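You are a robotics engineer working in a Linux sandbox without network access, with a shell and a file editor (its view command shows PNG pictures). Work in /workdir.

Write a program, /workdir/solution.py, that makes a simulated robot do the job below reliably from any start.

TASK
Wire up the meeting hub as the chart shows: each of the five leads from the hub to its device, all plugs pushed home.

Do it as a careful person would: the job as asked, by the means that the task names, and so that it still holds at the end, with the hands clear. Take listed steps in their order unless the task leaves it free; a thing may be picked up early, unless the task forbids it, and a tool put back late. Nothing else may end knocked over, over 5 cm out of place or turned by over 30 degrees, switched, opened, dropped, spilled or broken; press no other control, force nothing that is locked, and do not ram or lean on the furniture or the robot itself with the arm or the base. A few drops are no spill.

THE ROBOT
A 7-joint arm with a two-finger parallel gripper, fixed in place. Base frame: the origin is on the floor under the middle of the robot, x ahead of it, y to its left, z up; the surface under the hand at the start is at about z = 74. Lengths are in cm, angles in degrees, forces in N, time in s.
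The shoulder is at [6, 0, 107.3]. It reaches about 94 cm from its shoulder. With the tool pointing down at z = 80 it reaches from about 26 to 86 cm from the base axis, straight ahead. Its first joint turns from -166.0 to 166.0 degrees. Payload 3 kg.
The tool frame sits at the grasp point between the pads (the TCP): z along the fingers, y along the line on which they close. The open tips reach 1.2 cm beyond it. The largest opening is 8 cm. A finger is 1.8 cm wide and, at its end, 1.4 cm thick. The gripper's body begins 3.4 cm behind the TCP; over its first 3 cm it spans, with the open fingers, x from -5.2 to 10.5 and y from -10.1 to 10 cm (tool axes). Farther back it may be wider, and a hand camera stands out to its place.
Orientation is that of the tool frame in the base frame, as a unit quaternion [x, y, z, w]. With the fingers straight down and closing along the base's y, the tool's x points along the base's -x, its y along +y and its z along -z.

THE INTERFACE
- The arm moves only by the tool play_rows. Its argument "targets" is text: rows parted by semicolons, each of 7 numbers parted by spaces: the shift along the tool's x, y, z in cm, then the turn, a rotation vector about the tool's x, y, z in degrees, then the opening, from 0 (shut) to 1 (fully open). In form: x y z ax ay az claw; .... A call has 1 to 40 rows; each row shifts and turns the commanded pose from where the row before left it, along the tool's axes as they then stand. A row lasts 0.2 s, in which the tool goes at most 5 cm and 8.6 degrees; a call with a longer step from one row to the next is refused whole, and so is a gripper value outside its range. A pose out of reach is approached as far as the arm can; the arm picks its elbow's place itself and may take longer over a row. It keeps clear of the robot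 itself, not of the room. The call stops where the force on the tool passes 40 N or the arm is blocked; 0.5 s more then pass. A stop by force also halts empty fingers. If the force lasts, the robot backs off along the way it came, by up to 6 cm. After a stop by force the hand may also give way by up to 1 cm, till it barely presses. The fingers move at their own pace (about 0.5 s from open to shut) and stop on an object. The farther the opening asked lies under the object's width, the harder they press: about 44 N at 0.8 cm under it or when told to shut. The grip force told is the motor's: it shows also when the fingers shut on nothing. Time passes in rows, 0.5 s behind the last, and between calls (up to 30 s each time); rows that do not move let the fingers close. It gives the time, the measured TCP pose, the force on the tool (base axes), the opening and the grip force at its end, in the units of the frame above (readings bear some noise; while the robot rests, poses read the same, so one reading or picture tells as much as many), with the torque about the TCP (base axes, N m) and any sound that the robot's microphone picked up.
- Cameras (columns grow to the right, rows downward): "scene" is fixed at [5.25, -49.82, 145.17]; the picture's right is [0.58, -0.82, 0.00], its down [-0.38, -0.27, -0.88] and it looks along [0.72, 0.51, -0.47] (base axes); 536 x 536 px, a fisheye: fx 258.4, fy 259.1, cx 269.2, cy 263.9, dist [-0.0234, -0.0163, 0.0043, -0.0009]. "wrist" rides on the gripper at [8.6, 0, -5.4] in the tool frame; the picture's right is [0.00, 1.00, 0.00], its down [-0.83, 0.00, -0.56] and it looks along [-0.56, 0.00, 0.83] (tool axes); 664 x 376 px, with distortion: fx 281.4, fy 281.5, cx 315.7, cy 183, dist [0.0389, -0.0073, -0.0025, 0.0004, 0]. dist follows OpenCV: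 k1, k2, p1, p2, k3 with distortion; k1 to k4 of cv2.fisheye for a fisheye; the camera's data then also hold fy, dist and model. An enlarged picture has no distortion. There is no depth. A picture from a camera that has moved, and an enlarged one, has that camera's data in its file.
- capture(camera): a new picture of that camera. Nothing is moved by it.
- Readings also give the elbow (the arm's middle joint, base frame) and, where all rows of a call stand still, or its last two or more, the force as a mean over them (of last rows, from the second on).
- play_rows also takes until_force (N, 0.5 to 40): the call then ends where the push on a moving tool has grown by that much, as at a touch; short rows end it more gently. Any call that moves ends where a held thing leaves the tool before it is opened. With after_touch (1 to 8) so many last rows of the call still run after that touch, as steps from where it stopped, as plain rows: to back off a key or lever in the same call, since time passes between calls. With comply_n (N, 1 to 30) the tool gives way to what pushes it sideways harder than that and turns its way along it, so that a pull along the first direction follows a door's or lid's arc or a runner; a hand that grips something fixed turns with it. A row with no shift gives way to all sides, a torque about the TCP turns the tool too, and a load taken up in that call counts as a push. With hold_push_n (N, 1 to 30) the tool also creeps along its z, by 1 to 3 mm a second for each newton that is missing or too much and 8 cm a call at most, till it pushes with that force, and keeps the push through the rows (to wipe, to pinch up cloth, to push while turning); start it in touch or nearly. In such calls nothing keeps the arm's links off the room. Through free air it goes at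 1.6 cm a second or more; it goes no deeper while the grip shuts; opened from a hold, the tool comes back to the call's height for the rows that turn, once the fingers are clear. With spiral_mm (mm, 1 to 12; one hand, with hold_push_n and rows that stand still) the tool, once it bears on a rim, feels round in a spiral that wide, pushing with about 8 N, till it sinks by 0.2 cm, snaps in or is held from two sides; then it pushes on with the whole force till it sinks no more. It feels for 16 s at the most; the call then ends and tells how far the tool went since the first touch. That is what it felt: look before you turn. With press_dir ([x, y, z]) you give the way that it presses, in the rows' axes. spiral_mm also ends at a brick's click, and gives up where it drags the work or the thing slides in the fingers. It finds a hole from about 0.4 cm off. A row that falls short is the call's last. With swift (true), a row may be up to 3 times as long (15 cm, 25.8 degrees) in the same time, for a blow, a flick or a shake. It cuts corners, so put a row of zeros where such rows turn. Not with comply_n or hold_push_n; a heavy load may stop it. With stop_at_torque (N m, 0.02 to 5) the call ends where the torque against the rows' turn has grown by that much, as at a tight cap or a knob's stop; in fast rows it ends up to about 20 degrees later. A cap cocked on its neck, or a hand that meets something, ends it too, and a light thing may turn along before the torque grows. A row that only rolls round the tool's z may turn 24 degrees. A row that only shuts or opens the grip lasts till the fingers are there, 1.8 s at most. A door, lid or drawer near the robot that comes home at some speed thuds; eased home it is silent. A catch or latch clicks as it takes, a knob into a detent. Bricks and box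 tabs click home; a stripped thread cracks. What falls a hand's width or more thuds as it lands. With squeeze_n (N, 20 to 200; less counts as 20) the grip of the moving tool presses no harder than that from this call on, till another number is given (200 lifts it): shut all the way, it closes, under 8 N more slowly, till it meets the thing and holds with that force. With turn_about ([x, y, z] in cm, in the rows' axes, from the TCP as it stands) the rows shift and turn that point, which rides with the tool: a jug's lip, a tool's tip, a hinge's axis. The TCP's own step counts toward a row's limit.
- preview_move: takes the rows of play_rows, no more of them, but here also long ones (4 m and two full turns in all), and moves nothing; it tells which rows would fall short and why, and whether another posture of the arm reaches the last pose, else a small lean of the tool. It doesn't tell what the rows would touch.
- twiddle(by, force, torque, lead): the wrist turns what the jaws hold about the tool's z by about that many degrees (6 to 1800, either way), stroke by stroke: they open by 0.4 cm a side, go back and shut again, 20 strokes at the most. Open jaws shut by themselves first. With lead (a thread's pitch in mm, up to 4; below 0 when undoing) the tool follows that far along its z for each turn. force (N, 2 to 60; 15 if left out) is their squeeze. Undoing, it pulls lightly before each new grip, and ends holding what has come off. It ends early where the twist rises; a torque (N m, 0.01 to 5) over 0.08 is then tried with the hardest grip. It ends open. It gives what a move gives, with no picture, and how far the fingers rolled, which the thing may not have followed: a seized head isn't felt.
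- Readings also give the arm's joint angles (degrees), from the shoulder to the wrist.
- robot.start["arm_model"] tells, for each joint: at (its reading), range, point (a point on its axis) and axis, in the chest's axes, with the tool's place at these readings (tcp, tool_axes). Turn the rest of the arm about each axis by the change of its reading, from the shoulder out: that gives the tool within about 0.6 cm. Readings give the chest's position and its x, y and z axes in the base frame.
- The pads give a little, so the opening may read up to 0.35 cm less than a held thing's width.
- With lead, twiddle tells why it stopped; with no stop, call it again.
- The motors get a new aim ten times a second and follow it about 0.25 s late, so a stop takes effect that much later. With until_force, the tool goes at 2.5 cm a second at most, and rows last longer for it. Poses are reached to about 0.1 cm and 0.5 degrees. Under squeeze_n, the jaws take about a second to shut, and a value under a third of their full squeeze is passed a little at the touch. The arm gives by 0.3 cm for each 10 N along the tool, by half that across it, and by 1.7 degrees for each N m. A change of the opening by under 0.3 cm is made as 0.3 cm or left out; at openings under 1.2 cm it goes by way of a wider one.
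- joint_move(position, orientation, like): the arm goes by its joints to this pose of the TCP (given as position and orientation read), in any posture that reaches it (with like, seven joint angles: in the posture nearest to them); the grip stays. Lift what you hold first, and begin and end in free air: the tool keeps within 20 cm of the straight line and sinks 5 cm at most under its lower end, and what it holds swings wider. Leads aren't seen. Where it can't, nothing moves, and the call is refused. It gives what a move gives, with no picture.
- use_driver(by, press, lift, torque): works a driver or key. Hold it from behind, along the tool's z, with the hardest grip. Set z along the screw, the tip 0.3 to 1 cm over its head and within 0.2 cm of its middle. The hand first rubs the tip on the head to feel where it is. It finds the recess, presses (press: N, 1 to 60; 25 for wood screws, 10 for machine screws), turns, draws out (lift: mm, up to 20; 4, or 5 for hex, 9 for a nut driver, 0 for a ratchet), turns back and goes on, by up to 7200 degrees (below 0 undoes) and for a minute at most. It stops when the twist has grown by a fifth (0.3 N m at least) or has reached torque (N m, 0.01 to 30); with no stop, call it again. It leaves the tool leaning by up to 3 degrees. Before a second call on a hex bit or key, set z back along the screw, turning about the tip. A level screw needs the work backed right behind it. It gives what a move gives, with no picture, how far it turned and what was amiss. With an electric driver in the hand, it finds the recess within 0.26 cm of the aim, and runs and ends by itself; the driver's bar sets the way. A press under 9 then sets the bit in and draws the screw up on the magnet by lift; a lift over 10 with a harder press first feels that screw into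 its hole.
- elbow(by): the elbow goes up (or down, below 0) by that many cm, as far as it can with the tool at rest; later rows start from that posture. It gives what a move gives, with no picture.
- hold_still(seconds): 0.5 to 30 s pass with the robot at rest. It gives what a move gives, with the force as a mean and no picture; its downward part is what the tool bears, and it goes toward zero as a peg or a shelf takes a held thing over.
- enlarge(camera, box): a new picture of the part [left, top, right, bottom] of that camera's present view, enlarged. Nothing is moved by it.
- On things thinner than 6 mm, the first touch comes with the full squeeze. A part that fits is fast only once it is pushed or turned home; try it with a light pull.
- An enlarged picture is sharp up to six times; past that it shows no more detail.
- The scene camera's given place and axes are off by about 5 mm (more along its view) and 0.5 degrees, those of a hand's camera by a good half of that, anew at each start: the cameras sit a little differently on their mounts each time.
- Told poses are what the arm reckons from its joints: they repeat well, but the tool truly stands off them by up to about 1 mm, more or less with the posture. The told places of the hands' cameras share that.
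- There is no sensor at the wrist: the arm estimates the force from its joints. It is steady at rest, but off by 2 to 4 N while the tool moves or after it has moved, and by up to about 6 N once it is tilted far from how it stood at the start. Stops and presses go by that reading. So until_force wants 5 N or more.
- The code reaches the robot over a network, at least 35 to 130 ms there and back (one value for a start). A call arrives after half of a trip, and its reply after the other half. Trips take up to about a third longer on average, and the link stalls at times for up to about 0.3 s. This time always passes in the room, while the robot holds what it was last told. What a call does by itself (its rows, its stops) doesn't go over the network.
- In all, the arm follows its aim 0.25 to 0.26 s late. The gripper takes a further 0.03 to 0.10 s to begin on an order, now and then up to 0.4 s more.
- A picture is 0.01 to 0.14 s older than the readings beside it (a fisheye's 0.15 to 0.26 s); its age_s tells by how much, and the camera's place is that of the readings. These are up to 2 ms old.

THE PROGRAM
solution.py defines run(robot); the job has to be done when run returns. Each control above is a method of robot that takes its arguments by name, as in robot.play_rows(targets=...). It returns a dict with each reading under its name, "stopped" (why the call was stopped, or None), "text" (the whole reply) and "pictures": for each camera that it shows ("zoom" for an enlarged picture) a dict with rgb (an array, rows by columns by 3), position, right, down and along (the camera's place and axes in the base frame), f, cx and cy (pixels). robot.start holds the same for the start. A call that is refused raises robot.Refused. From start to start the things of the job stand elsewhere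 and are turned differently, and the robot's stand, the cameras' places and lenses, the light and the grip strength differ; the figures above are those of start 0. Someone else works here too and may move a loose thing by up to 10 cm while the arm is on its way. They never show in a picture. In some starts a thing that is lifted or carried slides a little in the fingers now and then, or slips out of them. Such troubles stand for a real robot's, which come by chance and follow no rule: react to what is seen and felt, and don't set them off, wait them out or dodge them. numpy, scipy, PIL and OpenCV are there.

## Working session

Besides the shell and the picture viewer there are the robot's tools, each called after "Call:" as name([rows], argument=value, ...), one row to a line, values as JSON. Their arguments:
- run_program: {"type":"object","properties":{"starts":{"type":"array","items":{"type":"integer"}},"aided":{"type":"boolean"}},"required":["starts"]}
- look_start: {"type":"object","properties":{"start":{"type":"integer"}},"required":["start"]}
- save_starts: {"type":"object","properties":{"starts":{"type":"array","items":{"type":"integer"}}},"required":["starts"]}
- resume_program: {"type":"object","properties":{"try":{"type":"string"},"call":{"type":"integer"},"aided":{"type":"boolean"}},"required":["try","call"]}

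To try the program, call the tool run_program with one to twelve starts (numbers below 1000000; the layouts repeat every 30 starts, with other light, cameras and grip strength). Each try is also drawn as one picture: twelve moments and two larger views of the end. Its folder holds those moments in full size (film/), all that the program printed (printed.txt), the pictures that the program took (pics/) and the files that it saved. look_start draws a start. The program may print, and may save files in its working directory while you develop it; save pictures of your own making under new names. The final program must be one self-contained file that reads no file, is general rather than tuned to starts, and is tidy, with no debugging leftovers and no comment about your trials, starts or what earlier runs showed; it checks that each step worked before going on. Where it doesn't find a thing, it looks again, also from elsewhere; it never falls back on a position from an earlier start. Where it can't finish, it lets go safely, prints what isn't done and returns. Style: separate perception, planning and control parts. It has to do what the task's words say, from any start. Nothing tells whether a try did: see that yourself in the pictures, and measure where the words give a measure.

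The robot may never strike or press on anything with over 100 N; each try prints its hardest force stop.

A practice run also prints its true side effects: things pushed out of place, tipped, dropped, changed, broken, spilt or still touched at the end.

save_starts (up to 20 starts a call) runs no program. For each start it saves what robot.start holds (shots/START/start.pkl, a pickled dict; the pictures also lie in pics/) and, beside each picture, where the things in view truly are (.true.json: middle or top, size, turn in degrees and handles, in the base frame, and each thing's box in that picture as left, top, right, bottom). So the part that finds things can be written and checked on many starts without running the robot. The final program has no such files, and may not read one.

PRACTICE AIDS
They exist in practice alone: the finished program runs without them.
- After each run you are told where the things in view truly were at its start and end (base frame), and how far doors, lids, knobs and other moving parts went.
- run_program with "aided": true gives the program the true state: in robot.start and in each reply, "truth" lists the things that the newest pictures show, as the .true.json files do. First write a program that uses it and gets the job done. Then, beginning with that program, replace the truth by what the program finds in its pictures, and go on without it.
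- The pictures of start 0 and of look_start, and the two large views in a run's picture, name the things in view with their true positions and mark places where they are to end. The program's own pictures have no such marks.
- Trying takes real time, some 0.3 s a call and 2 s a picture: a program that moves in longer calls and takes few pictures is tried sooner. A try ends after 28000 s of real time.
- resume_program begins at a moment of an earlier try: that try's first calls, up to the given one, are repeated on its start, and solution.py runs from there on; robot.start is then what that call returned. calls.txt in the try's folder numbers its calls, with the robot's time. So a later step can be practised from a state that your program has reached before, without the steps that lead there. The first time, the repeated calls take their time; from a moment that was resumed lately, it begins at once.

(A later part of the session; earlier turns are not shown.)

```bash
cd /workdir; cat src/e_plan.py
```

```text
# ======================================================================================
# Planning
# ======================================================================================

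ROW_HEIGHT = 23.0       # no device is taller
CARRY_HEIGHT = 7.0      # of the TCP; clears plugs that lie about or sit in their sockets
FINGER_REACH = 1.2      # beyond the TCP
PAD_HALF_WIDTH = 0.9
FINGER_THICKNESS = 1.4
FINGER_ROOT = 2.6       # a finger's thickness at the sockets' height when it touches the table
LEAST_REACH = 33.0      # from the robot's axis, with the hand upright
LEAD_LENGTH = 53.0
UNCROSSING_COST = 7.0   # of lifting a plug over another lead, as planned ahead
HAND_OUTLINE = mirrored(np.array([          # in the tool frame
    [-0.9, 3.0, 1.2], [0.9, 3.0, 1.2], [-2.2, 10.1, -3.4], [2.2, 10.1, -3.4], [-3, 10.1, -10],
    [3, 10.1, -10], [-5.2, 1.7, -4.6], [-5.2, 1.7, -8.3], [9.5, 2.5, -5.0], [11, 2.5, -9],
    [-4.5, 4.5, -12], [4.5, 4.5, -12], [-4.5, 4.5, -20], [4.5, 4.5, -20]]))


@dataclass(frozen=True)
class Hold:
    """A way to have a plug in the fingers."""
    lean: float             # of the hand, with the plug level
    setback: float          # of the TCP behind the front of the plug's body
    cost: float = 0.0

    def plug_in_tool(self, kind):
        tool = Pose(finger_height(self.lean) * Z, hand_axes(0, self.lean))
        return tool.inverse() @ Pose(np.array([self.setback - BODY_LENGTH / 2, 0, kind.height / 2]))


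# The hand may stand over the low hub, but has to keep before a device.
HUB_HOLDS = (Hold(15, 2.1), Hold(15, 2.4, 0.3), Hold(15, 1.7, 0.4), Hold(28, 2.85, 0.8),
             Hold(28, 2.2, 0.8))
DEVICE_HOLDS = (Hold(28, 2.85), Hold(28, 3.05, 0.3))
MOVING_HOLDS = (Hold(0, 1.5), Hold(0, 0.6, 0.3), Hold(0, 2.4, 0.3), Hold(20, 1.2, 0.6))


@dataclass(eq=False)
class Socket:
    plate: Pose
    kind: PlugKind
    label: np.ndarray
    on_hub: bool
    colour: str = ""        # of the lead that the chart gives it
    filled: bool = False

    @property
    def holds(self):
        return HUB_HOLDS if self.on_hub else DEVICE_HOLDS

    @property
    def seat(self):
        """The pose of a plug that is home."""
        return self.plate.shifted(self.plate.axes @ [-BODY_LENGTH / 2, 0, 0])

    def __str__(self):
        return f"the {self.colour} lead at {'the hub' if self.on_hub else 'its device'}"


@dataclass
class LooseEnd:
    socket: Socket          # where it belongs
    place: np.ndarray
    plug: Pose = None       # None where the plug is hidden
    detour: np.ndarray = None   # where it is to be laid first, to come off another lead

    @property
    def journey(self):
        return abs(self.place[1] - self.socket.plate.at[1])


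@dataclass
class Grasp:
    pose: Pose
    opening: float
    cost: float = 0.0
    gap: float = 0.0            # between the fingers and the table; 0 is a light touch
    slide_back: float = 0.0     # how far to draw a plug back before it is lifted
    hold: Hold = None           # of a plug
    goal: Pose = None           # where a cord is to be drawn

    @property
    def onward(self):
        """The way that the hand is to go with what it has taken."""
        return [self.goal] if self.goal else way_out(self.pose, self.slide_back)


def hub_among(plates):
    """The numbers of the plates that stand closest together, one for each lead."""
    count = len(LEADS)
    first = min(range(len(plates) - count + 1),
                key=lambda i: np.linalg.norm(plates[i].at - plates[i + count - 1].at))
    return range(first, first + count)


def match_labels(words, sockets):
    """The lead for each socket, or None if the words seen for the leads leave a doubt."""
    scores = np.full((len(COLOURS), len(sockets)), -9.0)
    for i, colour in enumerate(COLOURS):
        fitting = [j for j, socket in enumerate(sockets) if socket.kind == LEADS[colour]]
        if len(fitting) == 1:
            scores[i, fitting] = 1.0
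        elif words[colour]:
            likeness = np.array(words[colour]) @ np.array([sockets[j].label for j in fitting]).T
            scores[i, fitting] = likeness[np.argmax(likeness.max(axis=1))]
    leads, places = linear_sum_assignment(-scores)
    chosen, next_best = scores[leads, places], np.sort(scores, axis=1)[:, -2]
    if np.all((chosen > 0.8) & (chosen > next_best + 0.03)):
        return [COLOURS[i] for i in np.argsort(places)]
    return None


def viewpoint(camera_on_tool, target, distance, lean, heading=0.0, roll=0.0):
    """A tool pose from which the camera sees `target`, rolled about the line of sight."""
    axes = hand_axes(heading, lean)
    sight = axes @ camera_on_tool.axes @ turn(X, -6) @ Z
    axes = turn(sight, roll) @ axes
    return Pose(target - distance * sight - axes @ camera_on_tool.at, axes)


def lookouts(camera_on_tool, target, distance, lean):
    """Tool poses that see `target` from above, the steepest first; the later ones need less
    reach."""
    return [viewpoint(camera_on_tool, target, distance, lean + more, heading)
            for more, heading in ((0, 0), (8, 0), (16, 10), (24, 20), (32, 25))]


def intrusion(pose):
    """How far the hand reaches past the sockets' faces, at heights where devices may stand."""
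    points = pose.place(HAND_OUTLINE)
    return points[points[:, 2] < ROW_HEIGHT, 0].max(initial=-np.inf)


def room_round(pose):
    """How far the hand is from the devices, and from the leads on the table."""
    points = pose.place(HAND_OUTLINE)
    return min(np.maximum(-points[:, 0], points[:, 2] - ROW_HEIGHT).min(),
               points[:, 2].min() - SOCKET_HEIGHT - 1)


def way_past_row(start, goal):
    """Waypoints to `goal` that keep the hand off the devices."""
    worst = max(intrusion(start.toward(goal, share)) for share in np.linspace(0.05, 0.95, 19))
    if worst < max(-1.5, min(max(intrusion(start), intrusion(goal)), -0.3)):
        return [goal]
    back = -(worst + 2.0) * X
    return [start.shifted(back), goal.shifted(back), goal]


class Linkage:
    """The arm's joints. Left to itself on straight moves, the arm winds its wrist up against
    the stops, so postures are chosen here."""

    SWING = 115.0       # of the first joint; beyond it the elbow comes near the robot's body

    def __init__(self, start):
        model = start["arm_model"]
        self.chest = Pose(np.array(start["chest position"], float), squared(start["chest axes"]))
        self.tool = Pose(np.array(model["tcp"], float), squared(model["tool_axes"]))
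        self.angles, self.points = np.array(model["at"]), np.array(model["point"])
        self.axes = model["axis"] / np.linalg.norm(model["axis"], axis=1, keepdims=True)
        self.limits = np.transpose(model["range"]) + [[2.0], [-2.0]]
        self.limits[:, 0] = -self.SWING, self.SWING

    def pose(self, joints):
        pose = self.chest
        spins = Rotation.from_rotvec(self.axes * (joints - self.angles)[:, None], degrees=True)
        for spin, point in zip(spins.as_matrix(), self.points):
            pose = pose @ Pose(point - spin @ point, spin)
        return pose @ self.tool

    def nearest(self, goal, joints, weights=1.0):
        """The posture nearest to `joints` that reaches a pose; None if there is none nearby."""
        def misses(trial):
            off = goal.inverse() @ self.pose(trial)
            return np.r_[off.at, Rotation.from_matrix(off.axes).as_rotvec(degrees=True) / 2,
                         (trial - joints) * weights / 200]

        fit = least_squares(misses, np.clip(joints, *self.limits), bounds=self.limits, x_scale=30,
                            max_nfev=60)
        return fit.x if np.linalg.norm(fit.fun[:6]) < 0.1 else None

    def can_follow(self, joints, way):
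        """Whether straight moves through some poses can be made from a posture."""
        for goal in way:
            start = self.pose(joints)
            for share in (1 / 3, 2 / 3, 1):
                before, joints = joints, self.nearest(start.toward(goal, share), joints)
                if joints is None or np.abs(joints - before).max() > 50:
                    return False
        return True

    def posture(self, goal, onward=()):
        """A posture for a pose from which the way `onward` is open: with upper arm and forearm
        untwisted if it can be, else with the wrist turned over. None if there is none."""
        side = heading_of(self.chest.local(goal.at) - self.points[0])
        roll = wrapped(side - (self.chest.inverse() @ goal).heading + 180)
        for twist in (0, 60, -60, 130, -130):
            joints = self.nearest(goal, np.array([side, 20, 0, 120, twist, 30, roll - twist]),
                                  np.array([0, 0, 1, 0, 1, 0, 0]))
            if joints is not None and abs(joints[2]) < 65 and self.can_follow(joints, onward):
                return joints
        return None

    def hops(self, start, goal, splits=4):
        """Postures that lead from one posture to another, so close together that the hand keeps
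        near the straight line. None if it would come too near to something."""
        shares = np.linspace(0, 1, 13)
        curve = [self.pose(start + share * (goal - start)) for share in shares]
        line = [curve[0].toward(curve[-1], share) for share in shares]
        clear = min(map(room_round, curve)) > min(min(map(room_round, line)) - 0.25, 1.5)
        straight = all(np.linalg.norm(a.at - b.at) < 3 for a, b in zip(curve, line))
        if splits and not (clear and straight):
            middle = self.nearest(line[6], (start + goal) / 2)
            if middle is not None:
                halves = self.hops(start, middle, splits - 1), self.hops(middle, goal, splits - 1)
                if all(halves):
                    return halves[0] + halves[1]
        return [goal] if clear else None

    def route(self, joints, goal, onward=()):
        """Postures that lead round the devices to a pose; None if there is no way."""
        route = [joints]
        for pose in way_past_row(self.pose(joints), goal):
            posture = self.posture(pose, onward if pose is goal else ())
            hops = None if posture is None else self.hops(route[-1], posture)
            if hops is None:
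                return None
            route += hops
        return route[1:]


def loose_ends(table, sockets):
    """The ends of the leads that still lie on the table; of two, the left gets the left socket."""
    ends = []
    for colour in COLOURS:
        own = [s for s in sockets if s.colour == colour]
        empty, seats = [s for s in own if not s.filled], [s.seat.at for s in own if s.filled]
        if not empty:
            continue
        plugs = [p for p in find_plugs(table, colour, slack=0.7)
                 if not any(p.at[0] > -4 and abs(p.at[1] - seat[1]) < 2 for seat in seats)]
        found = [(p.at, p) for p in plugs[:len(empty)]]
        if len(found) < len(empty):
            tips = [tip for tip in Cord(table, colour).tips()
                    if tip[0] > -3 or table.read(table.table, [tip - 2 * X, tip + 2 * X]).all()]
            for place in seats + [place for place, _ in found]:
                tips = sorted(tips, key=lambda tip: np.linalg.norm(tip[:2] - place[:2]))[1:]
            while len(found) + len(tips) >= len(empty) + 2:
                gap = min(combinations(tips, 2), key=lambda two: np.linalg.norm(two[0] - two[1]))
                tips = [tip for tip in tips if tip is not gap[0] and tip is not gap[1]]
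            found += [(tip, None) for tip in sorted(tips, key=lambda tip: -tip[0])]
        found = sorted(found[:len(empty)], key=lambda end: -end[0][1])
        if len(found) == 1:
            empty.sort(key=lambda s: abs(s.plate.at[1] - found[0][0][1]))
        ends += [LooseEnd(socket, *end) for socket, end in zip(empty, found)]
    return ends


def finger_height(lean):
    """The TCP's height at which the fingers touch the table."""
    lean = np.radians(lean)
    return FINGER_REACH * np.cos(lean) + PAD_HALF_WIDTH * abs(np.sin(lean))


def finger_span(lean, height):
    """From where to where, ahead of the TCP, fingers that touch the table are under a height."""
    sin, cos = np.sin(np.radians(lean)), np.cos(np.radians(lean))
    return (FINGER_REACH * sin - PAD_HALF_WIDTH * cos - height * sin / cos,
            FINGER_REACH * sin + PAD_HALF_WIDTH * cos)


def cords_across(table, plug, colour):
    """Places along a plug, from the middle of its body, where cords lie over it."""
    along, across = np.moveaxis(plug.local(table.points)[..., :2], -1, 0)
    side, near = LEADS[colour].width / 2, np.abs(along - 0.7) < 2.3
    others = np.any([without_specks(table.leads[c], 150) for c in COLOURS if c != colour], axis=0)
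    places = along[others & near & (np.abs(across) < side)]
    own = [along[table.leads[colour] & near & (np.abs(sign * across - side - 0.55) < 0.2)]
           for sign in (1, -1)]
    if min(map(len, own)) > 5:
        middle, slant = np.mean([own[0].mean(), own[1].mean()]), abs(own[0].mean() - own[1].mean())
        places = np.r_[places, middle + (slant / 4 + CORD_WIDTH / 2) * np.linspace(-1, 1, 40)]
    return places


def meets_seated_lead(table, hanging, foot, lean, half):
    """Whether fingers, open by `half` to each side, would come down on a seated plug, or astride
    a cord that hangs from one."""
    rear, front = finger_span(lean, SOCKET_HEIGHT)
    jaws = foot.place(mirrored(area((rear - 0.2, front + 0.2), (0, half + 0.5))))
    plugs = [seat + area((-3.2, 1.5), (-0.7, 0.7), 0.5) for _, seat in table.seats]
    along, across, _ = foot.local(np.reshape(plugs, (-1, 3))).T
    return table.read(hanging, jaws).sum() > 2 or np.any(
        (along > rear - 0.2) & (along < front + 0.2) & (np.abs(across) < half + FINGER_ROOT))


def plug_grasps(table, end, holds):
    """Ways to take an end's plug by one of some holds, the best first."""
    if end.plug is None:
        return []
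    plug, colour, width = end.plug, end.socket.colour, end.socket.kind.width
    own, others = table.leads[colour], table.others(colour)
    in_line = np.abs(plug.local(table.points)[..., 1]) < width / 2 + 0.3
    cords = np.float32(others | (own & ~in_line))
    hanging = cords * table.hanging
    bodies = np.float32(morphed(own | others, cv2.MORPH_OPEN, 5) & ~in_line)
    lying_over = cords_across(table, plug, colour)
    covered, grasps = len(lying_over) > 8, []
    slide_back = 5.5 - lying_over.min() if covered else 1.0
    for hold, twist, (margin, tightness) in product(holds, (0, -8, 8, -16, 16, -24, 24),
                                                    ((0.8, 0.0), (0.55, 0.1), (0.35, 0.5))):
        rear, front = finger_span(hold.lean, 1.1)
        along, heading = BODY_LENGTH / 2 - hold.setback, wrapped(plug.heading + twist)
        if np.sum((lying_over > along + rear - 0.1) & (lying_over < along + front + 0.1)) > 4:
            continue
        foot = Pose(plug.place([along, 0, 0]) * [1, 1, 0], turn(Z, heading))
        half = (width / 2 + margin) / np.cos(np.radians(twist)) + abs(twist) / 45
< truncated lines 322-336 >
...socket.holds[0]
    pose = tool_pose_to_seat(socket.seat, hold.plug_in_tool(socket.kind))
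    return Grasp(pose.shifted(-standing_out * X), socket.kind.width + 1.1, gap=CORD_WIDTH,
                 slide_back=socket.kind.tip + 2, hold=hold)


def at_height(pose, height):
    return Pose(np.r_[pose.at[:2], height], pose.axes)


def clear_of_row(pose, room=0.5):
    return pose.shifted(-max(intrusion(pose) + room, 0) * X)


def upright(pose):
    """Where the hand carries a plug from or to a pose: upright, which leaves the wrist most
    room, and well before the row."""
    return clear_of_row(Pose(np.array([max(pose.at[0], -15), pose.at[1], CARRY_HEIGHT + 0.8]),
                             hand_axes(0, 0)), 4.0)


def way_out(pose, slide_back):
    """Waypoints that draw a held plug out from whatever lies near its tip, and lift it."""
    raised = pose.shifted(0.7 * Z + 0.5 * direction(pose.heading))
    drawn = clear_of_row(raised.shifted(slide_back * direction(pose.heading)))
    return [raised, drawn, at_height(drawn, CARRY_HEIGHT)]


def shade(places, socket):
    """How far, from 0 to 1, plugs lying at `places` are hemmed in once a socket is filled."""
    ahead, aside = places[..., 0], np.abs(places[..., 1] - socket.plate.at[1])
    return np.clip((4.8 - aside) / 2, 0, 1) * np.clip((ahead + 18) / 8, 0, 1)


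def burial(end, other):
    """How far, from 0 to 1, plugging one loose end in would lay its lead over another."""
    if other.socket is end.socket:
        return 0.0
    if other.socket.colour != end.socket.colour:
        return shade(other.place, end.socket)
    side = np.sign(end.place[1] - other.place[1])
    return np.clip((6 - side * (end.socket.plate.at[1] - other.place[1])) / 3, 0, 1)


def distance_map(table, mask):
    """For each cell, how far it is to a mask."""
    return np.minimum(cv2.distanceTransform(np.uint8(~mask), cv2.DIST_L2, 3) * table.STEP, 99)


def landing_costs(table, sockets, socket, places, directions):
    """How hard a socket's plug would be to take from places where it points in `directions`."""
    clearance = distance_map(table, table.others(socket.colour) | table.hanging | ~table.table
                             | morphed(table.leads[socket.colour], cv2.MORPH_OPEN, 5))
    room = np.min([table.read(clearance, places + along * directions)
                   for along in (-1.5, 0, 1.5)], axis=0)
    shades = np.max([shade(places, s) for s in sockets if s is not socket], axis=0)
    return 2 * np.maximum(3 - room, 0) + 1.5 * shades + np.maximum(places[:, 0] + 7, 0)


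def free_spots(table, sockets, socket, near):
    """Places round `near` to lay a socket's plug on, pointing at the row. Each comes with how
    hard it is to take again from there, the best first."""
    spots = area((-22, -7), (near[1] - 15, near[1] + 15), 1.5)
    costs = (landing_costs(table, sockets, socket, spots, X)
             + np.linalg.norm(spots[:, :2] - near[:2], axis=1) / 10
             + np.maximum(min(near[0], -5) - spots[:, 0] - 5, 0) / 4
             + np.abs(spots[:, 1] - socket.plate.at[1]) / 15)
    return [(spots[i], costs[i]) for i in np.argsort(costs)]


def crossings(line, other):
    """The places where two lines of points cross, and from which side at each: 1 or -1."""
    def cross(a, b):
        return a[..., 0] * b[..., 1] - a[..., 1] * b[..., 0]

    steps, other_steps = np.diff(line, axis=0)[:, None], np.diff(other, axis=0)
    apart, side = other[:-1] - line[:-1, None], cross(steps, other_steps) + 1e-12
    shares = np.array([cross(apart, other_steps), cross(apart, steps)]) / side
    i, j = np.nonzero(np.all((shares >= 0) & (shares < 1), axis=0))
    return line[i] + shares[0, i, j, None] * steps[i, 0], np.sign(side[i, j])


@dataclass(frozen=True)
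class Course:
    """Where a lead runs, from the end for its left socket to the end for its right one."""
    points: np.ndarray
    sockets: list
    empty: list

    @staticmethod
    def traced(table, sockets, ends):
        """A lead followed from both ends till the ways meet; None if an end is not in sight."""
        loose = {end.socket: (end.place, end.plug) for end in ends}
        if not all(s.filled or s in loose for s in sockets):
            return None
        cord, count = Cord(table, sockets[0].colour), int(LEAD_LENGTH / (2 * Cord.STRIDE))
        left, right = (cord.way_from(*loose.get(s, (s.seat.at, s.seat))) for s in sockets)
        i, j = np.indices((len(left), len(right))).reshape(2, -1)
        join = np.argmin(np.linalg.norm(left[i] - right[j], axis=1) + np.abs(i + j - count) / 20
                         + np.abs(i - j) / 200)
        return Course(np.vstack([left[:i[join] + 1], right[j[join]::-1]]), sockets,
                      [s for s in sockets if not s.filled])

    @property
    def middle(self):
        return np.mean([socket.plate.at[1] for socket in self.sockets])

    def plugged(self, socket):
        """With one more end plugged in, a lead lies in half an ellipse between its ends."""
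        first, last = (socket.seat.at if s is socket else place
                       for s, place in zip(self.sockets, self.points[[0, -1]]))
        half = (last - first) / 2
        depth = np.sqrt(max(2 * (LEAD_LENGTH / np.pi) ** 2 - half @ half, 60)) + 1
        angles = np.linspace(0, np.pi, 13)[:, None]
        return Course(first + half * (1 - np.cos(angles)) - depth * np.sin(angles) * X,
                      self.sockets, [s for s in self.empty if s is not socket])

    def moved(self, socket, spot, lifted):
        """With a loose end laid on a spot, and `lifted` cm of the lead gone along."""
        order = 1 if socket is self.sockets[0] else -1
        rest = self.points[::order][min(int(lifted / (2 * Cord.STRIDE)), len(self.points) - 1):]
        return replace(self, points=np.vstack([spot + 2 * X, spot - 3 * X, rest])[::order])


def hook_cost(course, other, under):
    """What it costs, in the best order of plugging, that two leads may end hooked round each
    other; the farther apart they belong, the tauter that makes them.

    `under` counts the first one's passes under the other, those from one side against those from
    the other. They stay when it is moved, and all crossings that it makes then are on top.
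    """
    over = crossings(course.points, other.points)[1].sum() - under
    moves = ([(course.plugged(s), other, under) for s in course.empty]
             + [(other.plugged(s), course, -over) for s in other.empty])
    if not moves:
        return max(-over * under, 0) * (1.5 + ((course.middle - other.middle) / 20) ** 4)
    cost = np.inf
    if (over or under) and all(any(s.on_hub for s in lead.empty)
                               for lead, on_top in ((course, over), (other, under)) if on_top):
        cost = UNCROSSING_COST * (abs(over) + abs(under))
    for move in moves:
        cost = cost and min(cost, hook_cost(*move))
    return cost


class Tangle:
    """How the leads lie over one another."""

    def __init__(self, table, sockets, ends):
        courses = {colour: Course.traced(table, [s for s in sockets if s.colour == colour], ends)
                   for colour in COLOURS}
        self.courses = {colour: course for colour, course in courses.items() if course}
        self.passes = defaultdict(list)     # for two leads, the sides of the first's passes under
        for pair in combinations(self.courses, 2):
            for place, side in zip(*crossings(*(self.courses[c].points for c in pair))):
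                order = 1 if table.uppermost(pair, place) == pair[1] else -1
                self.passes[pair[::order]].append(side * order)

    def outlook(self, colour, course):
        """The cost of the hooks to come, with each other lead, if one is moved to a course."""
        return np.array([hook_cost(course, other, sum(self.passes[colour, name]))
                         for name, other in self.courses.items() if name != colour])

    def plugging_cost(self, end):
        """How much worse the tangle gets if an end is plugged in now: by hooks, and by loose
        leads that lie on its own and are dragged along."""
        colour = end.socket.colour
        if colour not in self.courses:
            return 0.0
        course = self.courses[colour]
        hooks = self.outlook(colour, course.plugged(end.socket)) - self.outlook(colour, course)
        riders = sum(len(self.passes[colour, name])
                     for name, other in self.courses.items() if other.empty)
        return hooks.sum() + riders * min(end.journey / 10, 1.5)

    def uncrossing(self, end, spots):
        """Of some spots to lay an end on, the one that best takes its lead off another that it
        would end hooked round, and its cost less what it saves. None if there is none."""
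        colour, choices = end.socket.colour, []
        if not any(sum(self.passes[name, colour]) for name in COLOURS):
            return None
        course = self.courses[colour]
        now = self.outlook(colour, course)
        for spot, cost in spots if now.max() >= UNCROSSING_COST else []:
            ways = [course.moved(end.socket, spot, lifted) for lifted in (24, 14)]
            if cost < UNCROSSING_COST + 3 and ways[0].points[0, 1] > ways[0].points[-1, 1] + 3:
                saving = min((now - self.outlook(colour, way)).sum() for way in ways)
                choices += [(spot, cost - saving)] if saving > UNCROSSING_COST / 2 else []
        return min(choices, key=lambda choice: choice[1], default=None)


def cord_pinches(table, colour, way):
    """The best way to pinch a cord at each place along `way`. Each comes with the length of lead
    before it and the heading in which that part leaves the fingers."""
    own, others = np.float32(table.leads[colour]), np.float32(table.others(colour) | table.hanging)
    run = np.r_[0, np.cumsum(np.linalg.norm(np.diff(way, axis=0), axis=1))]
    for length in np.arange(3.7, min(run[-1] - 1.5, 30), 0.5):
        strand = np.column_stack([np.interp(length + np.linspace(-2, 2, 21), run, way[:, k])
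                                  for k in (0, 1)] + [np.zeros(21)])
        toward_end = heading_of(strand[6] - strand[14])
        if table.read(own, strand[7:14]).mean() < 0.7:
            continue
        for twist in (0, -20, 20, -40, 40):
            heading, half = (toward_end + twist + 90) % 180 - 90, 0.75 + abs(twist) / 45
            foot = Pose(strand[10], turn(Z, heading))
            pose = Pose(foot.at + Z * finger_height(0), hand_axes(heading, 0))
            swept = foot.place(mirrored(area((-1.1, 1.1), (0, half + FINGER_THICKNESS + 0.15))))
            off_strand = np.linalg.norm(swept[:, None] - strand, axis=2).min(axis=1) > 0.5
            if (intrusion(pose) < -0.6 and table.read(others, swept).sum() < 2
                    and table.read(own, swept[off_strand]).sum() < 2
                    and not meets_seated_lead(table, others, foot, 0, half)):
                cost = length / 6 + abs(twist) / 20 + abs(heading) / 90
                yield Grasp(pose, 2 * half, cost), length, toward_end
                break


def snag_map(table, colour, way):
    """For each cell, the risk that fingers which draw a cord past it catch on another: highest
    where that one hangs above the table or lies over the drawn one."""
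    risks = [(table.hanging, 8.0)]
    for name, mask in table.leads.items():
        if name != colour:
            risks.append((mask, 5.0 if table.read(mask, way).max(initial=0) > 0.5 else 1.0))
    return np.max([risk * (distance_map(table, mask) < 1.8) for mask, risk in risks], axis=0)


def cord_drags(table, sockets, end, robot_place):
    """Ways to pinch an end's cord and draw it till the plug trails out onto free table."""
    colour, in_gap = end.socket.colour, end.place[0] > -2.5
    way = Cord(table, colour).way_from(end.place, end.plug)
    snags = np.float32(snag_map(table, colour, way))
    headings, travels = np.reshape(np.meshgrid(np.arange(-90, 91, 10), np.arange(4, 18)), (2, -1))
    trails = np.array([direction(heading) for heading in headings])
    plugs = end.place * [1, 1, 0] - travels[:, None] * trails
    landings = (landing_costs(table, sockets, end.socket, plugs, trails) / 2 + travels / 8
                + np.abs(headings) / 40 + np.abs(plugs[:, 1] - end.socket.plate.at[1]) / 30
                + in_gap * (np.maximum(11 - travels, 0) / 2 + (headings / 25) ** 2))
    drags = []
    for pinch, length, toward_end in cord_pinches(table, colour, way):
        goals = plugs - length * trails + Z * pinch.pose.at[2]
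        turns = np.clip(wrapped(headings - toward_end), -100, 100)
        paths = pinch.pose.at + np.linspace(0.15, 1, 18)[:, None, None] * (goals - pinch.pose.at)
        costs = pinch.cost + landings + table.read(snags, paths).max(axis=0) + np.abs(turns) / 60
        possible = ((table.read(table.table, goals) > 0.5)
                    & (np.linalg.norm(goals[:, :2] - robot_place[:2], axis=1) > LEAST_REACH))
        for anchor in (seat for name, seat in table.seats if name == colour):
            possible &= np.linalg.norm(goals - anchor, axis=1) < LEAD_LENGTH - length - 5
        for i in np.flatnonzero(possible)[np.argsort(costs[possible])]:
            heading = np.clip(wrapped(pinch.pose.heading + 180) + turns[i], -100, 100)
            goal = Pose(goals[i], hand_axes(heading, 0))
            if intrusion(goal) < -1.5:
                drags.append(replace(pinch, cost=costs[i], goal=goal))
                break
    return drags


def unplugging_cost(table, end, socket):
    """How unlikely it is that emptying a socket frees a loose end."""
    lead = table.leads[socket.colour] & (table.hanging | (socket.colour != end.socket.colour))
    apart = np.linalg.norm(table.points[lead] - end.place, axis=1).min(initial=30)
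    return apart + np.linalg.norm(socket.seat.at - end.place) / 4


def lean_for(held):
    """The hand's lean at which a plug is level; `held` is its pose in the tool frame."""
    return float(np.degrees(np.arctan2(held.axes[2, 0], -held.axes[0, 0])))


def tool_pose_to_seat(socket_seat, held, more_lean=0.0):
    """The tool pose that brings a plug to its seat. The pads keep it square, so only the lean
    is left to choose."""
    axes = socket_seat.axes @ hand_axes(0, lean_for(held) + more_lean)
    tip = np.array([BODY_LENGTH / 2, 0, 0])
    return Pose(socket_seat.place(tip) - axes @ held.place(tip), axes)


def home_pose(socket, held):
    """The tool pose that seats a plug and keeps the hand off the device; None if there is none."""
    poses = (tool_pose_to_seat(socket.seat, held, more_lean) for more_lean in range(4))
    return next((p for p in poses if socket.on_hub or intrusion(p) < socket.plate.at[0]), None)


def way_in(socket, home):
    """Waypoints that bring a plug down before its socket, up to the hole and home."""
    before = home.shifted(-(socket.kind.tip + 0.6) * X)
    return [before.shifted([-1, 0, 3]), before.shifted(-0.5 * X), before, home]
```

```bash
cd /workdir; cat src/g_job.py
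```

```text
# ======================================================================================
# The job
# ======================================================================================

class Job:
    MOST_ROUNDS = 60
    HOPELESS = 35       # no step is tried that costs more
    HOME_GAP = 0.3      # a plug that has not snapped in stands out by more

    def __init__(self, robot):
        self.arm = Arm(robot)
        self.sockets = []
        self.attempts = Counter()       # for each socket, how often its end was worked on
        self.setbacks = Counter()       # and how often that failed
        self.tried = []                 # the grasps made so far, each with its socket
        self.doubtful = set()           # sockets that a failed attempt may have left a plug in
        self.holding = None             # the grasp by which something is in the fingers
        self.table_z = 0.0              # where the fingers last felt the table

    def visit(self, pose):
        """Travel to a pose. Tells whether the hand got there."""
        try:
            self.arm.travel(pose)
        except Caught:
            raise
        except Trouble as trouble:
            note('visit', trouble)
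            return False
        return True

    def visit_one_of(self, poses):
        if not any(map(self.visit, poses)):
            raise Trouble("there is no way to look at a place")

    # ---- getting to know the bench

    def glimpse_row(self):
        """Look round from above till some socket plates are seen in a line."""
        arm, plates = self.arm, []
        first = np.clip(heading_of(arm.pose.at), 0, 50)
        for (radius, height, lean), swing in product(((44, 28, 12), (39, 30, 18), (54, 30, 5)),
                                                     (0, 35, -35, 70, -70)):
            ahead, left = direction(first + swing), direction(first + swing + 90)
            if not self.visit(Pose(radius * ahead + height * Z, hand_axes(first + swing, lean))):
                continue
            for side in (-35, 0, 35):
                middle = (radius + 22) * ahead + side * left + SOCKET_HEIGHT * Z
                plates += find_plates(arm.look(rectangle(middle, ahead, left, (32, 44))))
            row = line_up(plates)
            if len(row) >= len(LEADS):
                return row
        raise Trouble("the sockets were not found")

    def find_row(self):
        """Go along the row both ways till all sockets are seen; sets the bench frame."""
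        arm, plates = self.arm, self.set_bench(self.glimpse_row())
        for distance, lean in ((32, 8), (26, 15), (36, 0)):
            for outward in (Y, -Y):
                middle = 8 * outward + SOCKET_HEIGHT * Z
                while any((middle - plate.at) @ outward < 12 for plate in line_up(plates)):
                    if any(map(self.visit, lookouts(arm.camera_on_tool, middle, distance, lean))):
                        plates += find_plates(arm.look(rectangle(middle, Y, Z, (46, 14))))
                    middle = middle + 16 * outward
            row = line_up(plates)
            note('row', len(row), len(plates))
            if len(row) == 2 * len(LEADS):
                return self.set_bench(row)
        raise Trouble("not all ten sockets were found")

    def set_bench(self, plates):
        places = np.array([p.at for p in plates])
        bench = Pose(places.mean(axis=0) - SOCKET_HEIGHT * Z, row_axes(places, plates[0].heading))
        self.arm.move_bench(bench)
        return [Pose(bench.local(place)) for place in places]

    def calibrate(self, hub):
        """Learn how the camera sits on the hand by seeing the hub's plates from many sides."""
        arm, sightings, middle = self.arm, [], np.mean([p.at for p in hub], axis=0)
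        for aside, *stance in ((0, 40, 10, 0, 0), (0, 32, 10, 0, 55), (14, 30, 5, 0, 0),
                               (0, 23, 20, -33, 0), (0, 20, 25, 0, 0), (0, 23, 20, 33, 0),
                               (-14, 30, 5, 0, 0), (0, 32, 10, 0, -55)):
            if not self.visit(viewpoint(arm.camera_on_tool, middle + aside * Y, *stance)):
                continue
            view = arm.look(rectangle(middle, Y, Z, (24, 5)))
            plates = [measure_plate(view, guess, 1.3) for guess in hub]
            sightings += [(view.camera, i, view.camera.local(plate.at))
                          for i, plate in enumerate(plates) if plate]
        if len(sightings) < 3 * len(hub):
            raise Trouble("the hub's sockets could not be measured")
        arm.mount, miss = calibrate_mount(sightings, [p.at for p in hub])
        note('mount', len(sightings), arm.mount.at.round(2), Rotation.from_matrix(arm.mount.axes).as_rotvec(degrees=True).round(2), round(miss, 3))

    def study_socket(self, guess, on_hub):
        arm = self.arm
        for lean, heading in ((18, 0), (8, 15), (8, -15)):
            if not self.visit(viewpoint(arm.camera_on_tool, guess.at, 21, lean, heading)):
                continue
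            view = arm.look(rectangle(guess.at + 0.6 * Z, Y, Z, (7.5, 5.5)))
            plate = measure_plate(view, guess, 1.3)
            label = socket_label(view, plate) if plate else None
            if label is not None:
                return Socket(plate, hole_kind(view, plate), label, on_hub)
        raise Trouble("a socket could not be made out")

    def study_sockets(self):
        row = self.find_row()
        hub = hub_among(row)
        self.calibrate([row[i] for i in hub])
        self.sockets = [self.study_socket(plate, i in hub) for i, plate in enumerate(row)]
        for socket, plate in zip(self.sockets, self.set_bench([s.plate for s in self.sockets])):
            socket.plate = plate
        note('bench', self.arm.bench.at.round(2), round(self.arm.bench.heading, 2), np.ptp([s.plate.at for s in self.sockets], axis=0).round(2))

    def read_chart(self):
        """Give each socket its lead, by the words at the two ends of the chart's lines."""
        arm = self.arm
        groups = [[s for s in self.sockets if s.on_hub == on_hub] for on_hub in (True, False)]
        words = [{colour: [] for colour in COLOURS} for _ in groups]
        middle = np.mean([s.plate.at[1] for s in groups[0]])
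        for aside, height in ((0, 33), (14, 33), (-14, 33), (7, 27), (-7, 27), (28, 33), (-28, 33)):
            if not self.visit(Pose(np.array([-12, middle + aside, height]), hand_axes(0, 28))):
                continue
            region = patch(np.array([14, middle + aside, 13]), -Y, -Z, (90, 32), 0.1)
            lines = chart_lines(arm.look(), region)
            if not lines:
                continue
            ends = np.concatenate(list(lines.values()))
            view = arm.look(np.vstack([ends + 14 * Y + 3 * Z, ends - 14 * Y - 3 * Z]))
            for colour, line in chart_lines(view, region).items():
                for seen, readings in zip(words, chart_labels(view, *line)):
                    seen[colour] += readings
            leads = [match_labels(seen, group) for seen, group in zip(words, groups)]
            note('chart', len(lines), [l and ''.join(c[0] for c in l) for l in leads])
            if all(leads):
                for socket, colour in zip(sum(groups, []), sum(leads, [])):
                    socket.colour = colour
                return
        raise Trouble("the chart could not be read")

    # ---- looking at the leads

    def survey(self, shift=0.0):
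        """Map the table from a line of stations along the row."""
        arm = self.arm
        left, right = self.sockets[0].plate.at[1], self.sockets[-1].plate.at[1]
        table = TableMap(right - 22, left + 22,
                         [(s.colour, s.seat.at) for s in self.sockets if s.filled])
        stations = np.linspace(right + 3, left + 1, 5) + shift
        arm.grip(Arm.FULL_OPENING)
        for y in stations if arm.pose.at[1] < 0 else stations[::-1]:
            self.visit_one_of(lookouts(arm.camera_on_tool, np.array([-10, y, 0]), 33, -12))
            table.add(arm.look())
        return table

    def look_closely(self, table, end):
        """Look straight down on an end, and bring the map and the end up to date."""
        arm, middle = self.arm, np.array([min(end.place[0] - 1, -6), end.place[1], 0])
        self.visit_one_of(lookouts(arm.camera_on_tool, middle + 11 * X, 37, -16))
        table.add(arm.look(rectangle(middle, X, Y, (15, 26))), overrule=True)
        near = [p for p in find_plugs(table, end.socket.colour, slack=0.25)
                if np.linalg.norm(p.at - end.place) < 3 and p.at[0] < -1.9]
        if near:
            plug = min(near, key=lambda p: np.linalg.norm(p.at - end.place))
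            return replace(end, place=plug.at, plug=plug)
        return replace(end, plug=None)

    def gap_at(self, socket):
        """How far the plug stands out of a socket; None if there is none."""
        arm, seat = self.arm, socket.seat
        for aside in (0, 3):
            self.visit_one_of(lookouts(arm.camera_on_tool, seat.at + [9, aside, 0], 33, -16))
            gap = gap_of_seated_plug(arm.look(rectangle(seat.at, X, Y, (8, 7))), socket.colour, seat)
            if gap is not None:
                return gap
        return None

    # ---- taking and letting go

    def lower_fingers(self, grasp):
        """Bring the open fingers down; unless they are to stay above it, till they feel the
        table."""
        arm = self.arm
        goal = grasp.pose.shifted(self.table_z * Z)
        arm.play([goal.shifted(0.4 * Z)], step=0.5, rest=1, until_force=7)
        if arm.pose.at[2] > goal.at[2] + 0.75:
            raise Trouble("the fingers came down on something")
        if grasp.gap:
            arm.play([goal], step=0.25, rest=1, until_force=7)
        elif arm.play([goal.shifted(-0.7 * Z)], step=0.12, until_force=6):
            self.table_z = float(np.clip(arm.pose.at[2] - grasp.pose.at[2] - 0.05, -0.4, 0.3))
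        arm.aim = at_height(goal, arm.pose.at[2])

    def take(self, grasp, width, squeeze=200):
        """Lower the fingers round something and close them on it."""
        arm = self.arm
        arm.travel(at_height(grasp.pose, CARRY_HEIGHT), [grasp.pose, *grasp.onward])
        arm.grip(grasp.opening)
        self.lower_fingers(grasp)
        arm.grip(0, squeeze_n=squeeze)
        note('grip', arm.width, (arm.pose.at - grasp.pose.at).round(2), arm.force.round(1), arm.reading['joint angles'])
        if not width - 0.23 < arm.width < width + 0.1:
            raise Trouble(f"the fingers closed to {arm.width} cm, not on what was meant")
        self.holding = grasp

    def pick_plug(self, end, grasp):
        """Take a plug and lift it. Gives its expected pose in the tool frame."""
        arm = self.arm
        self.take(grasp, end.socket.kind.width)
        ahead = (end.plug.at - arm.pose.at) @ end.plug.axes[:, 0]
        above = arm.pose.at[2] - self.table_z - finger_height(grasp.hold.lean)
        held = replace(grasp.hold, setback=ahead + BODY_LENGTH / 2).plug_in_tool(end.socket.kind)
        arm.move(*way_out(arm.aim, grasp.slide_back), step=1.0, until_force=arm.CORD_PULL)
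        return held @ Pose(-above * Z)

    def rise(self, height=CARRY_HEIGHT + 1):
        """Go up, and away from the sockets. If a cord holds the hand back, follow its pull, so
        that it goes slack and falls off."""
        arm = self.arm
        for _ in range(6):
            clear = arm.aim.shifted(1.8 * Z)
            top = at_height(clear_of_row(clear, 1.0), max(height, clear.at[2]))
            if not arm.play([clear, top], rest=1, until_force=arm.CORD_PULL):
                return
            arm.play([arm.aim.shifted(0.5 * Z)], rest=1)
            note('SNAG', arm.pose.at.round(1), arm.force.round(1))
            pull = direction(heading_of(arm.force + 2 * X))
            arm.play([clear_of_row(arm.aim.shifted(3 * pull))], until_force=arm.CORD_PULL)

    def release(self):
        arm = self.arm
        arm.aim = arm.pose
        arm.grip(max(arm.width + 0.9, 1.5))
        self.holding = None

    def put_down(self, table, socket, spot=None):
        """Lay a socket's plug on a spot, else on free table nearby; if its cord catches, as near
        as it gets."""
        arm, grasp = self.arm, self.holding
        arm.aim = arm.pose
        height = finger_height(grasp.hold.lean) + grasp.gap + self.table_z
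        if arm.pose.at[2] > height + 0.8:
            if spot is None:
                spot, _ = free_spots(table, self.sockets, socket, arm.pose.at)[0]
            down = Pose(spot + height * Z, hand_axes(0, grasp.hold.lean))
            with suppress(Trouble):
                arm.move(at_height(clear_of_row(arm.aim, 2.5), CARRY_HEIGHT),
                         until_force=arm.CORD_PULL)
                arm.carry(down)
                arm.travel(at_height(down, CARRY_HEIGHT), [down])
            arm.play([at_height(arm.pose, height)], step=0.25, until_force=7)
        self.release()

    # ---- plugging in

    def measure_held(self, socket, held, views):
        """Where the plug now sits in the fingers."""
        arm = self.arm
        if arm.width < socket.kind.width - 0.4:
            raise Trouble("the plug slipped out of the fingers")
        found = find_held_plug([replace(view, camera=arm.camera_on_tool) for view in views],
                               socket.colour, held)
        if found is None:
            raise Trouble("the plug is not seen as it should sit in the fingers")
        note('held', held.local(found.at).round(2), Rotation.from_matrix(held.axes.T @ found.axes).as_rotvec(degrees=True).round(1), arm.width)
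        if abs(lean_for(found) - self.holding.hold.lean) > 10:
            raise Trouble("the plug sits askew in the fingers")
        return found

    def sight(self, socket, held):
        """Bring the plug beside its socket and measure both; the plug is seen before and after
        the hand tips forward, against two backgrounds. Gives the plate and the held plug."""
        arm, round_plug, plate = self.arm, held.place(2.0 * plug_corners(socket.kind)), None
        taken = [s.plate.at[1] - socket.plate.at[1] for s in self.sockets if s.filled]
        side = -np.sign(min([*taken, 12 * np.sign(socket.plate.at[1])], key=abs))
        for aside in (5.8 * side, -5.8 * side):
            beside = tool_pose_to_seat(socket.seat, held).shifted([-4.5, aside, 3.5])
            arm.carry(beside)
            views = [arm.look(arm.pose.place(round_plug))]
            arm.travel(beside, way_in(socket, tool_pose_to_seat(socket.seat, held)))
            views.append(arm.look(arm.pose.place(round_plug)))
            plate = measure_plate(arm.look(rectangle(socket.plate.at, Y, Z, (5, 4))),
                                  socket.plate, 0.7, depth_doubt=0.1)
            note('plate', plate and (plate.at - socket.plate.at).round(2), arm.reading['joint angles'])
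            if plate:
                break
        return plate or socket.plate, self.measure_held(socket, held, views)

    def enter(self, socket, home):
        """Bring the tip into the hole; if it meets the rim, feel round for the hole."""
        arm, tip = self.arm, socket.kind.tip
        *approach, before, _ = way_in(socket, home)
        arm.move(*approach, until_force=arm.CORD_PULL)
        arm.settle(before)
        arm.sounds.clear()
        stopped = arm.play([arm.aim.shifted(home.at - before.at)], step=0.3, until_force=8)
        note('in', (arm.pose.at - home.at).round(2), arm.force.round(1), arm.sounds, arm.reading['joint angles'])
        if stopped and home.at[0] - arm.pose.at[0] > (tip + 0.5) / 2:
            arm.play([], rest=2, hold_push_n=12, spiral_mm=4,
                     press_dir=list(map(float, X @ arm.aim.axes)))
            arm.aim = arm.pose
            note('spiral', (arm.pose.at - home.at).round(2), arm.force.round(1), [l for l in arm.reading['text'].splitlines() if 'sank' in l or 'felt' in l or 'spiral' in l])

    def push(self):
        """Push on in ever smaller steps till the plug snaps in. Tells whether it did."""
        arm = self.arm
        for _ in range(9):
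            push = -arm.force[0]
            if push > 30 or (arm.sounds and push > 12):
                break
            if arm.play([arm.aim.shifted(np.clip((33 - push) / 45, 0.12, 0.45) * X)], step=0.25,
                        rest=1):
                break
            note('push', arm.pose.at[0].round(2), arm.force.round(1), arm.sounds)
        arm.play([arm.aim.shifted(-0.8 * (arm.aim.at[0] - arm.pose.at[0]) * X)], rest=1)
        return any("snap" in sound for sound in arm.sounds)

    def plug_in(self, end, grasp):
        """Take an end's plug and push it home."""
        arm, socket = self.arm, end.socket
        held = self.pick_plug(end, grasp)
        for _ in range(3):
            plate, held = self.sight(socket, held)
            home = home_pose(replace(socket, plate=plate), held)
            if home is None:
                raise Trouble("the plug is held too short for this socket")
            self.doubtful.add(socket)
            self.enter(socket, home)
            if self.push():
                self.doubtful.discard(socket)
                socket.filled = True
                self.release()
                return
            arm.move(arm.pose.shifted(-3.5 * X), step=0.5)
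            self.rise()
        raise Trouble("the plug did not go home")

    def press_home(self, socket, gap):
        """Take a plug that stands out of its socket and push it home."""
        self.take(seated_grasp(socket, gap), socket.kind.width)
        self.arm.sounds.clear()
        self.push()
        self.release()
        self.rise()

    def check(self, socket):
        """See whether a socket's plug is home; one that stands out is pushed in."""
        gap = self.gap_at(socket)
        if gap is not None and gap > self.HOME_GAP:
            self.press_home(socket, gap)
            gap = self.gap_at(socket)
        socket.filled = gap is not None and gap <= self.HOME_GAP
        if gap is None or socket.filled:
            self.doubtful.discard(socket)

    # ---- freeing a plug that can't be taken as it lies

    def move_plug(self, table, end, grasp):
        """Take a plug and lay it on free table."""
        self.pick_plug(end, grasp)
        self.put_down(table, end.socket, end.detour)

    def drag_clear(self, grasp):
        """Pinch the cord behind a plug and draw the plug onto free table."""
        arm = self.arm
        self.take(grasp, CORD_WIDTH, squeeze=20)
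        stopped = arm.play([arm.aim.shifted(1.3 * Z), grasp.goal.shifted(1.3 * Z),
                            grasp.goal.shifted(0.6 * Z)], step=0.5, until_force=arm.CORD_PULL)
        self.release()
        back = direction(heading_of(grasp.pose.at - grasp.goal.at))
        arm.play([clear_of_row(arm.aim.shifted(1.5 * back + Z))], until_force=arm.CORD_PULL)
        if stopped:
            raise Caught("the cord could not be drawn all the way")

    def unplug(self, table, socket, grasp):
        """Take a plug out again whose lead hems another in, and lay it on free table."""
        self.take(grasp, socket.kind.width)
        socket.filled = False
        self.doubtful.add(socket)
        self.arm.move(self.arm.aim.shifted(-grasp.slide_back * X), step=0.3)
        self.put_down(table, socket)
        self.attempts.clear()
        self.setbacks = Counter({socket: 2})

    # ---- the order of things

    def effort(self, table, end, ends):
        """How ill it suits to deal with an end now. Those go first that lie in the way of others,
        lie so near to the row that they must be drawn out, must not roll over, or belong to a
        lead that is already stretched across the table."""
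        grasps = plug_grasps(table, end, end.socket.holds)
        if grasps:
            cost = grasps[0].cost + 5 * sum(burial(end, other) for other in ends)
        else:
            cost = (-1 if end.place[0] > -6 else 5) + 2 * self.attempts[end.socket]
        begun = any(s.filled for s in self.sockets if s.colour == end.socket.colour)
        return (cost + 2.5 * self.setbacks[end.socket] - (end.socket.kind is not JACK)
                - 2 * max(burial(other, end) for other in ends)
                + end.journey / (-25 if begun else 25))

    def choose_end(self, table, ends):
        """The end to deal with next."""
        tangle = Tangle(table, self.sockets, ends)
        options = [(self.effort(table, end, ends) + tangle.plugging_cost(end), end) for end in ends]
        for end in ends:
            grasps = plug_grasps(table, end, MOVING_HOLDS)
            way = grasps and tangle.uncrossing(
                end, free_spots(table, self.sockets, end.socket, end.place))
            if way:
                options.append((grasps[0].cost + way[1] + 4 * self.attempts[end.socket],
                                replace(end, detour=way[0])))
        note('tangle', ' '.join('%s<%s%s' % (a[0], b[0], ''.join('+' if s > 0 else '-' for s in p)) for (a, b), p in tangle.passes.items() if p), '|', ' '.join('%s%s%s %.1f' % (e.socket.colour[0], 'DH'[e.socket.on_hub], '' if e.detour is None else e.detour[:2].round(), c) for c, e in sorted(options, key=lambda o: o[0])))
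        return min(options, key=lambda option: option[0])[1]

    def misgiving(self, socket, grasp):
        """A cost for taking hold of a lead where that has not helped before."""
        radius = 1.0 if grasp.hold else 3.0
        return sum(5 * np.exp(-np.sum((grasp.pose.at - earlier.pose.at) ** 2) / radius ** 2)
                   for owner, earlier in self.tried if owner is socket)

    def choose_step(self, table, end, ends):
        """The best thing to do for an end, and its grasp."""
        deadlock = min(max(burial(end, other) for other in ends),
                       max(burial(other, end) for other in ends))
        holds = end.socket.holds if end.detour is None else ()
        ways = [(partial(self.plug_in, end), 4 * deadlock, plug_grasps(table, end, holds)),
                (partial(self.move_plug, table, end), 3, plug_grasps(table, end, MOVING_HOLDS)),
                (self.drag_clear, 3, cord_drags(table, self.sockets, end, self.arm.linkage.chest.at))]
        ways += [(partial(self.unplug, table, s), 14 + unplugging_cost(table, end, s),
                  [seated_grasp(s)]) for s in self.sockets if s.filled]
        options = [(cost + grasp.cost + self.misgiving(end.socket, grasp), step, grasp)
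                   for step, cost, grasps in ways for grasp in grasps]
        out_of_reach = Counter()
        for cost, step, grasp in sorted(options, key=lambda option: option[0]):
            if cost < self.HOPELESS and out_of_reach[grasp.hold] < (4 if grasp.hold else 20):
                if self.arm.can_reach(at_height(grasp.pose, CARRY_HEIGHT),
                                      [grasp.pose, *grasp.onward]):
                    note('step', getattr(step, 'func', step).__name__, '%.1f %.1f open %.1f gap %.1f back %d' % (cost, grasp.cost, grasp.opening, grasp.gap, grasp.slide_back), grasp.hold, grasp.pose.at.round(1), grasp.goal and grasp.goal.at.round(1), sum(out_of_reach.values()))
                    return step, grasp
                out_of_reach[grasp.hold] += 1
        raise Trouble("neither its plug nor its cord can be taken")

    def work_on(self, table, end, ends):
        """Plug an end in, or else free it."""
        socket = end.socket
        self.attempts[socket] += 1
        try:
            end = self.look_closely(table, end)
            note('END', end.socket, end.place.round(1), end.plug and round(end.plug.heading), ''.join('01'[s.filled] for s in self.sockets))
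            step, grasp = self.choose_step(table, end, ends)
            self.tried.append((socket, grasp))
            step(grasp)
            self.rise()
        except Trouble as trouble:
            print(f"Trouble with {socket}: {trouble}")
            note('TROUBLE', trouble)
            self.setbacks[socket] += 1
            if self.holding and self.holding.hold and self.arm.width > CORD_WIDTH:
                self.put_down(table, socket)
            self.stand_clear()

    def play_round(self):
        """Deal with one loose end. Tells whether all plugs were seen to be home."""
        last_look = all(s.filled for s in self.sockets)
        for socket in self.sockets:
            if last_look or socket in self.doubtful:
                self.check(socket)
        if all(s.filled for s in self.sockets):
            return last_look
        for shift in (0, 8, -8):
            table = self.survey(shift)
            ends = loose_ends(table, self.sockets)
            if ends:
                self.work_on(table, self.choose_end(table, ends), ends)
                return False
        self.doubtful = set(self.sockets)
        raise Trouble("no loose end is in sight")

    def wire_up(self):
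        failures_in_a_row = 0
        for _ in range(self.MOST_ROUNDS):
            try:
                if self.play_round():
                    return
                failures_in_a_row = 0
            except Trouble as trouble:
                print(f"Trouble: {trouble}")
                note('TROUBLE', trouble)
                self.stand_clear()
                failures_in_a_row += 1
                if failures_in_a_row > 3:
                    return

    def stand_clear(self):
        """Let go, and rise so high that no cord can hang on the hand."""
        self.release()
        self.rise(ROW_HEIGHT + 5)


def run(robot):
    job = Job(robot)
    try:
        job.study_sockets()
        job.read_chart()
        job.wire_up()
        job.stand_clear()
    except Trouble as trouble:
        print(f"Stopped: {trouble}")
    undone = [str(socket) for socket in job.sockets if not socket.filled]
    if not any(socket.colour for socket in job.sockets):
        print("Not done: no lead is plugged in.")
    else:
        print(f"Not done: {', '.join(undone)}." if undone else "All ten plugs are home.")
```

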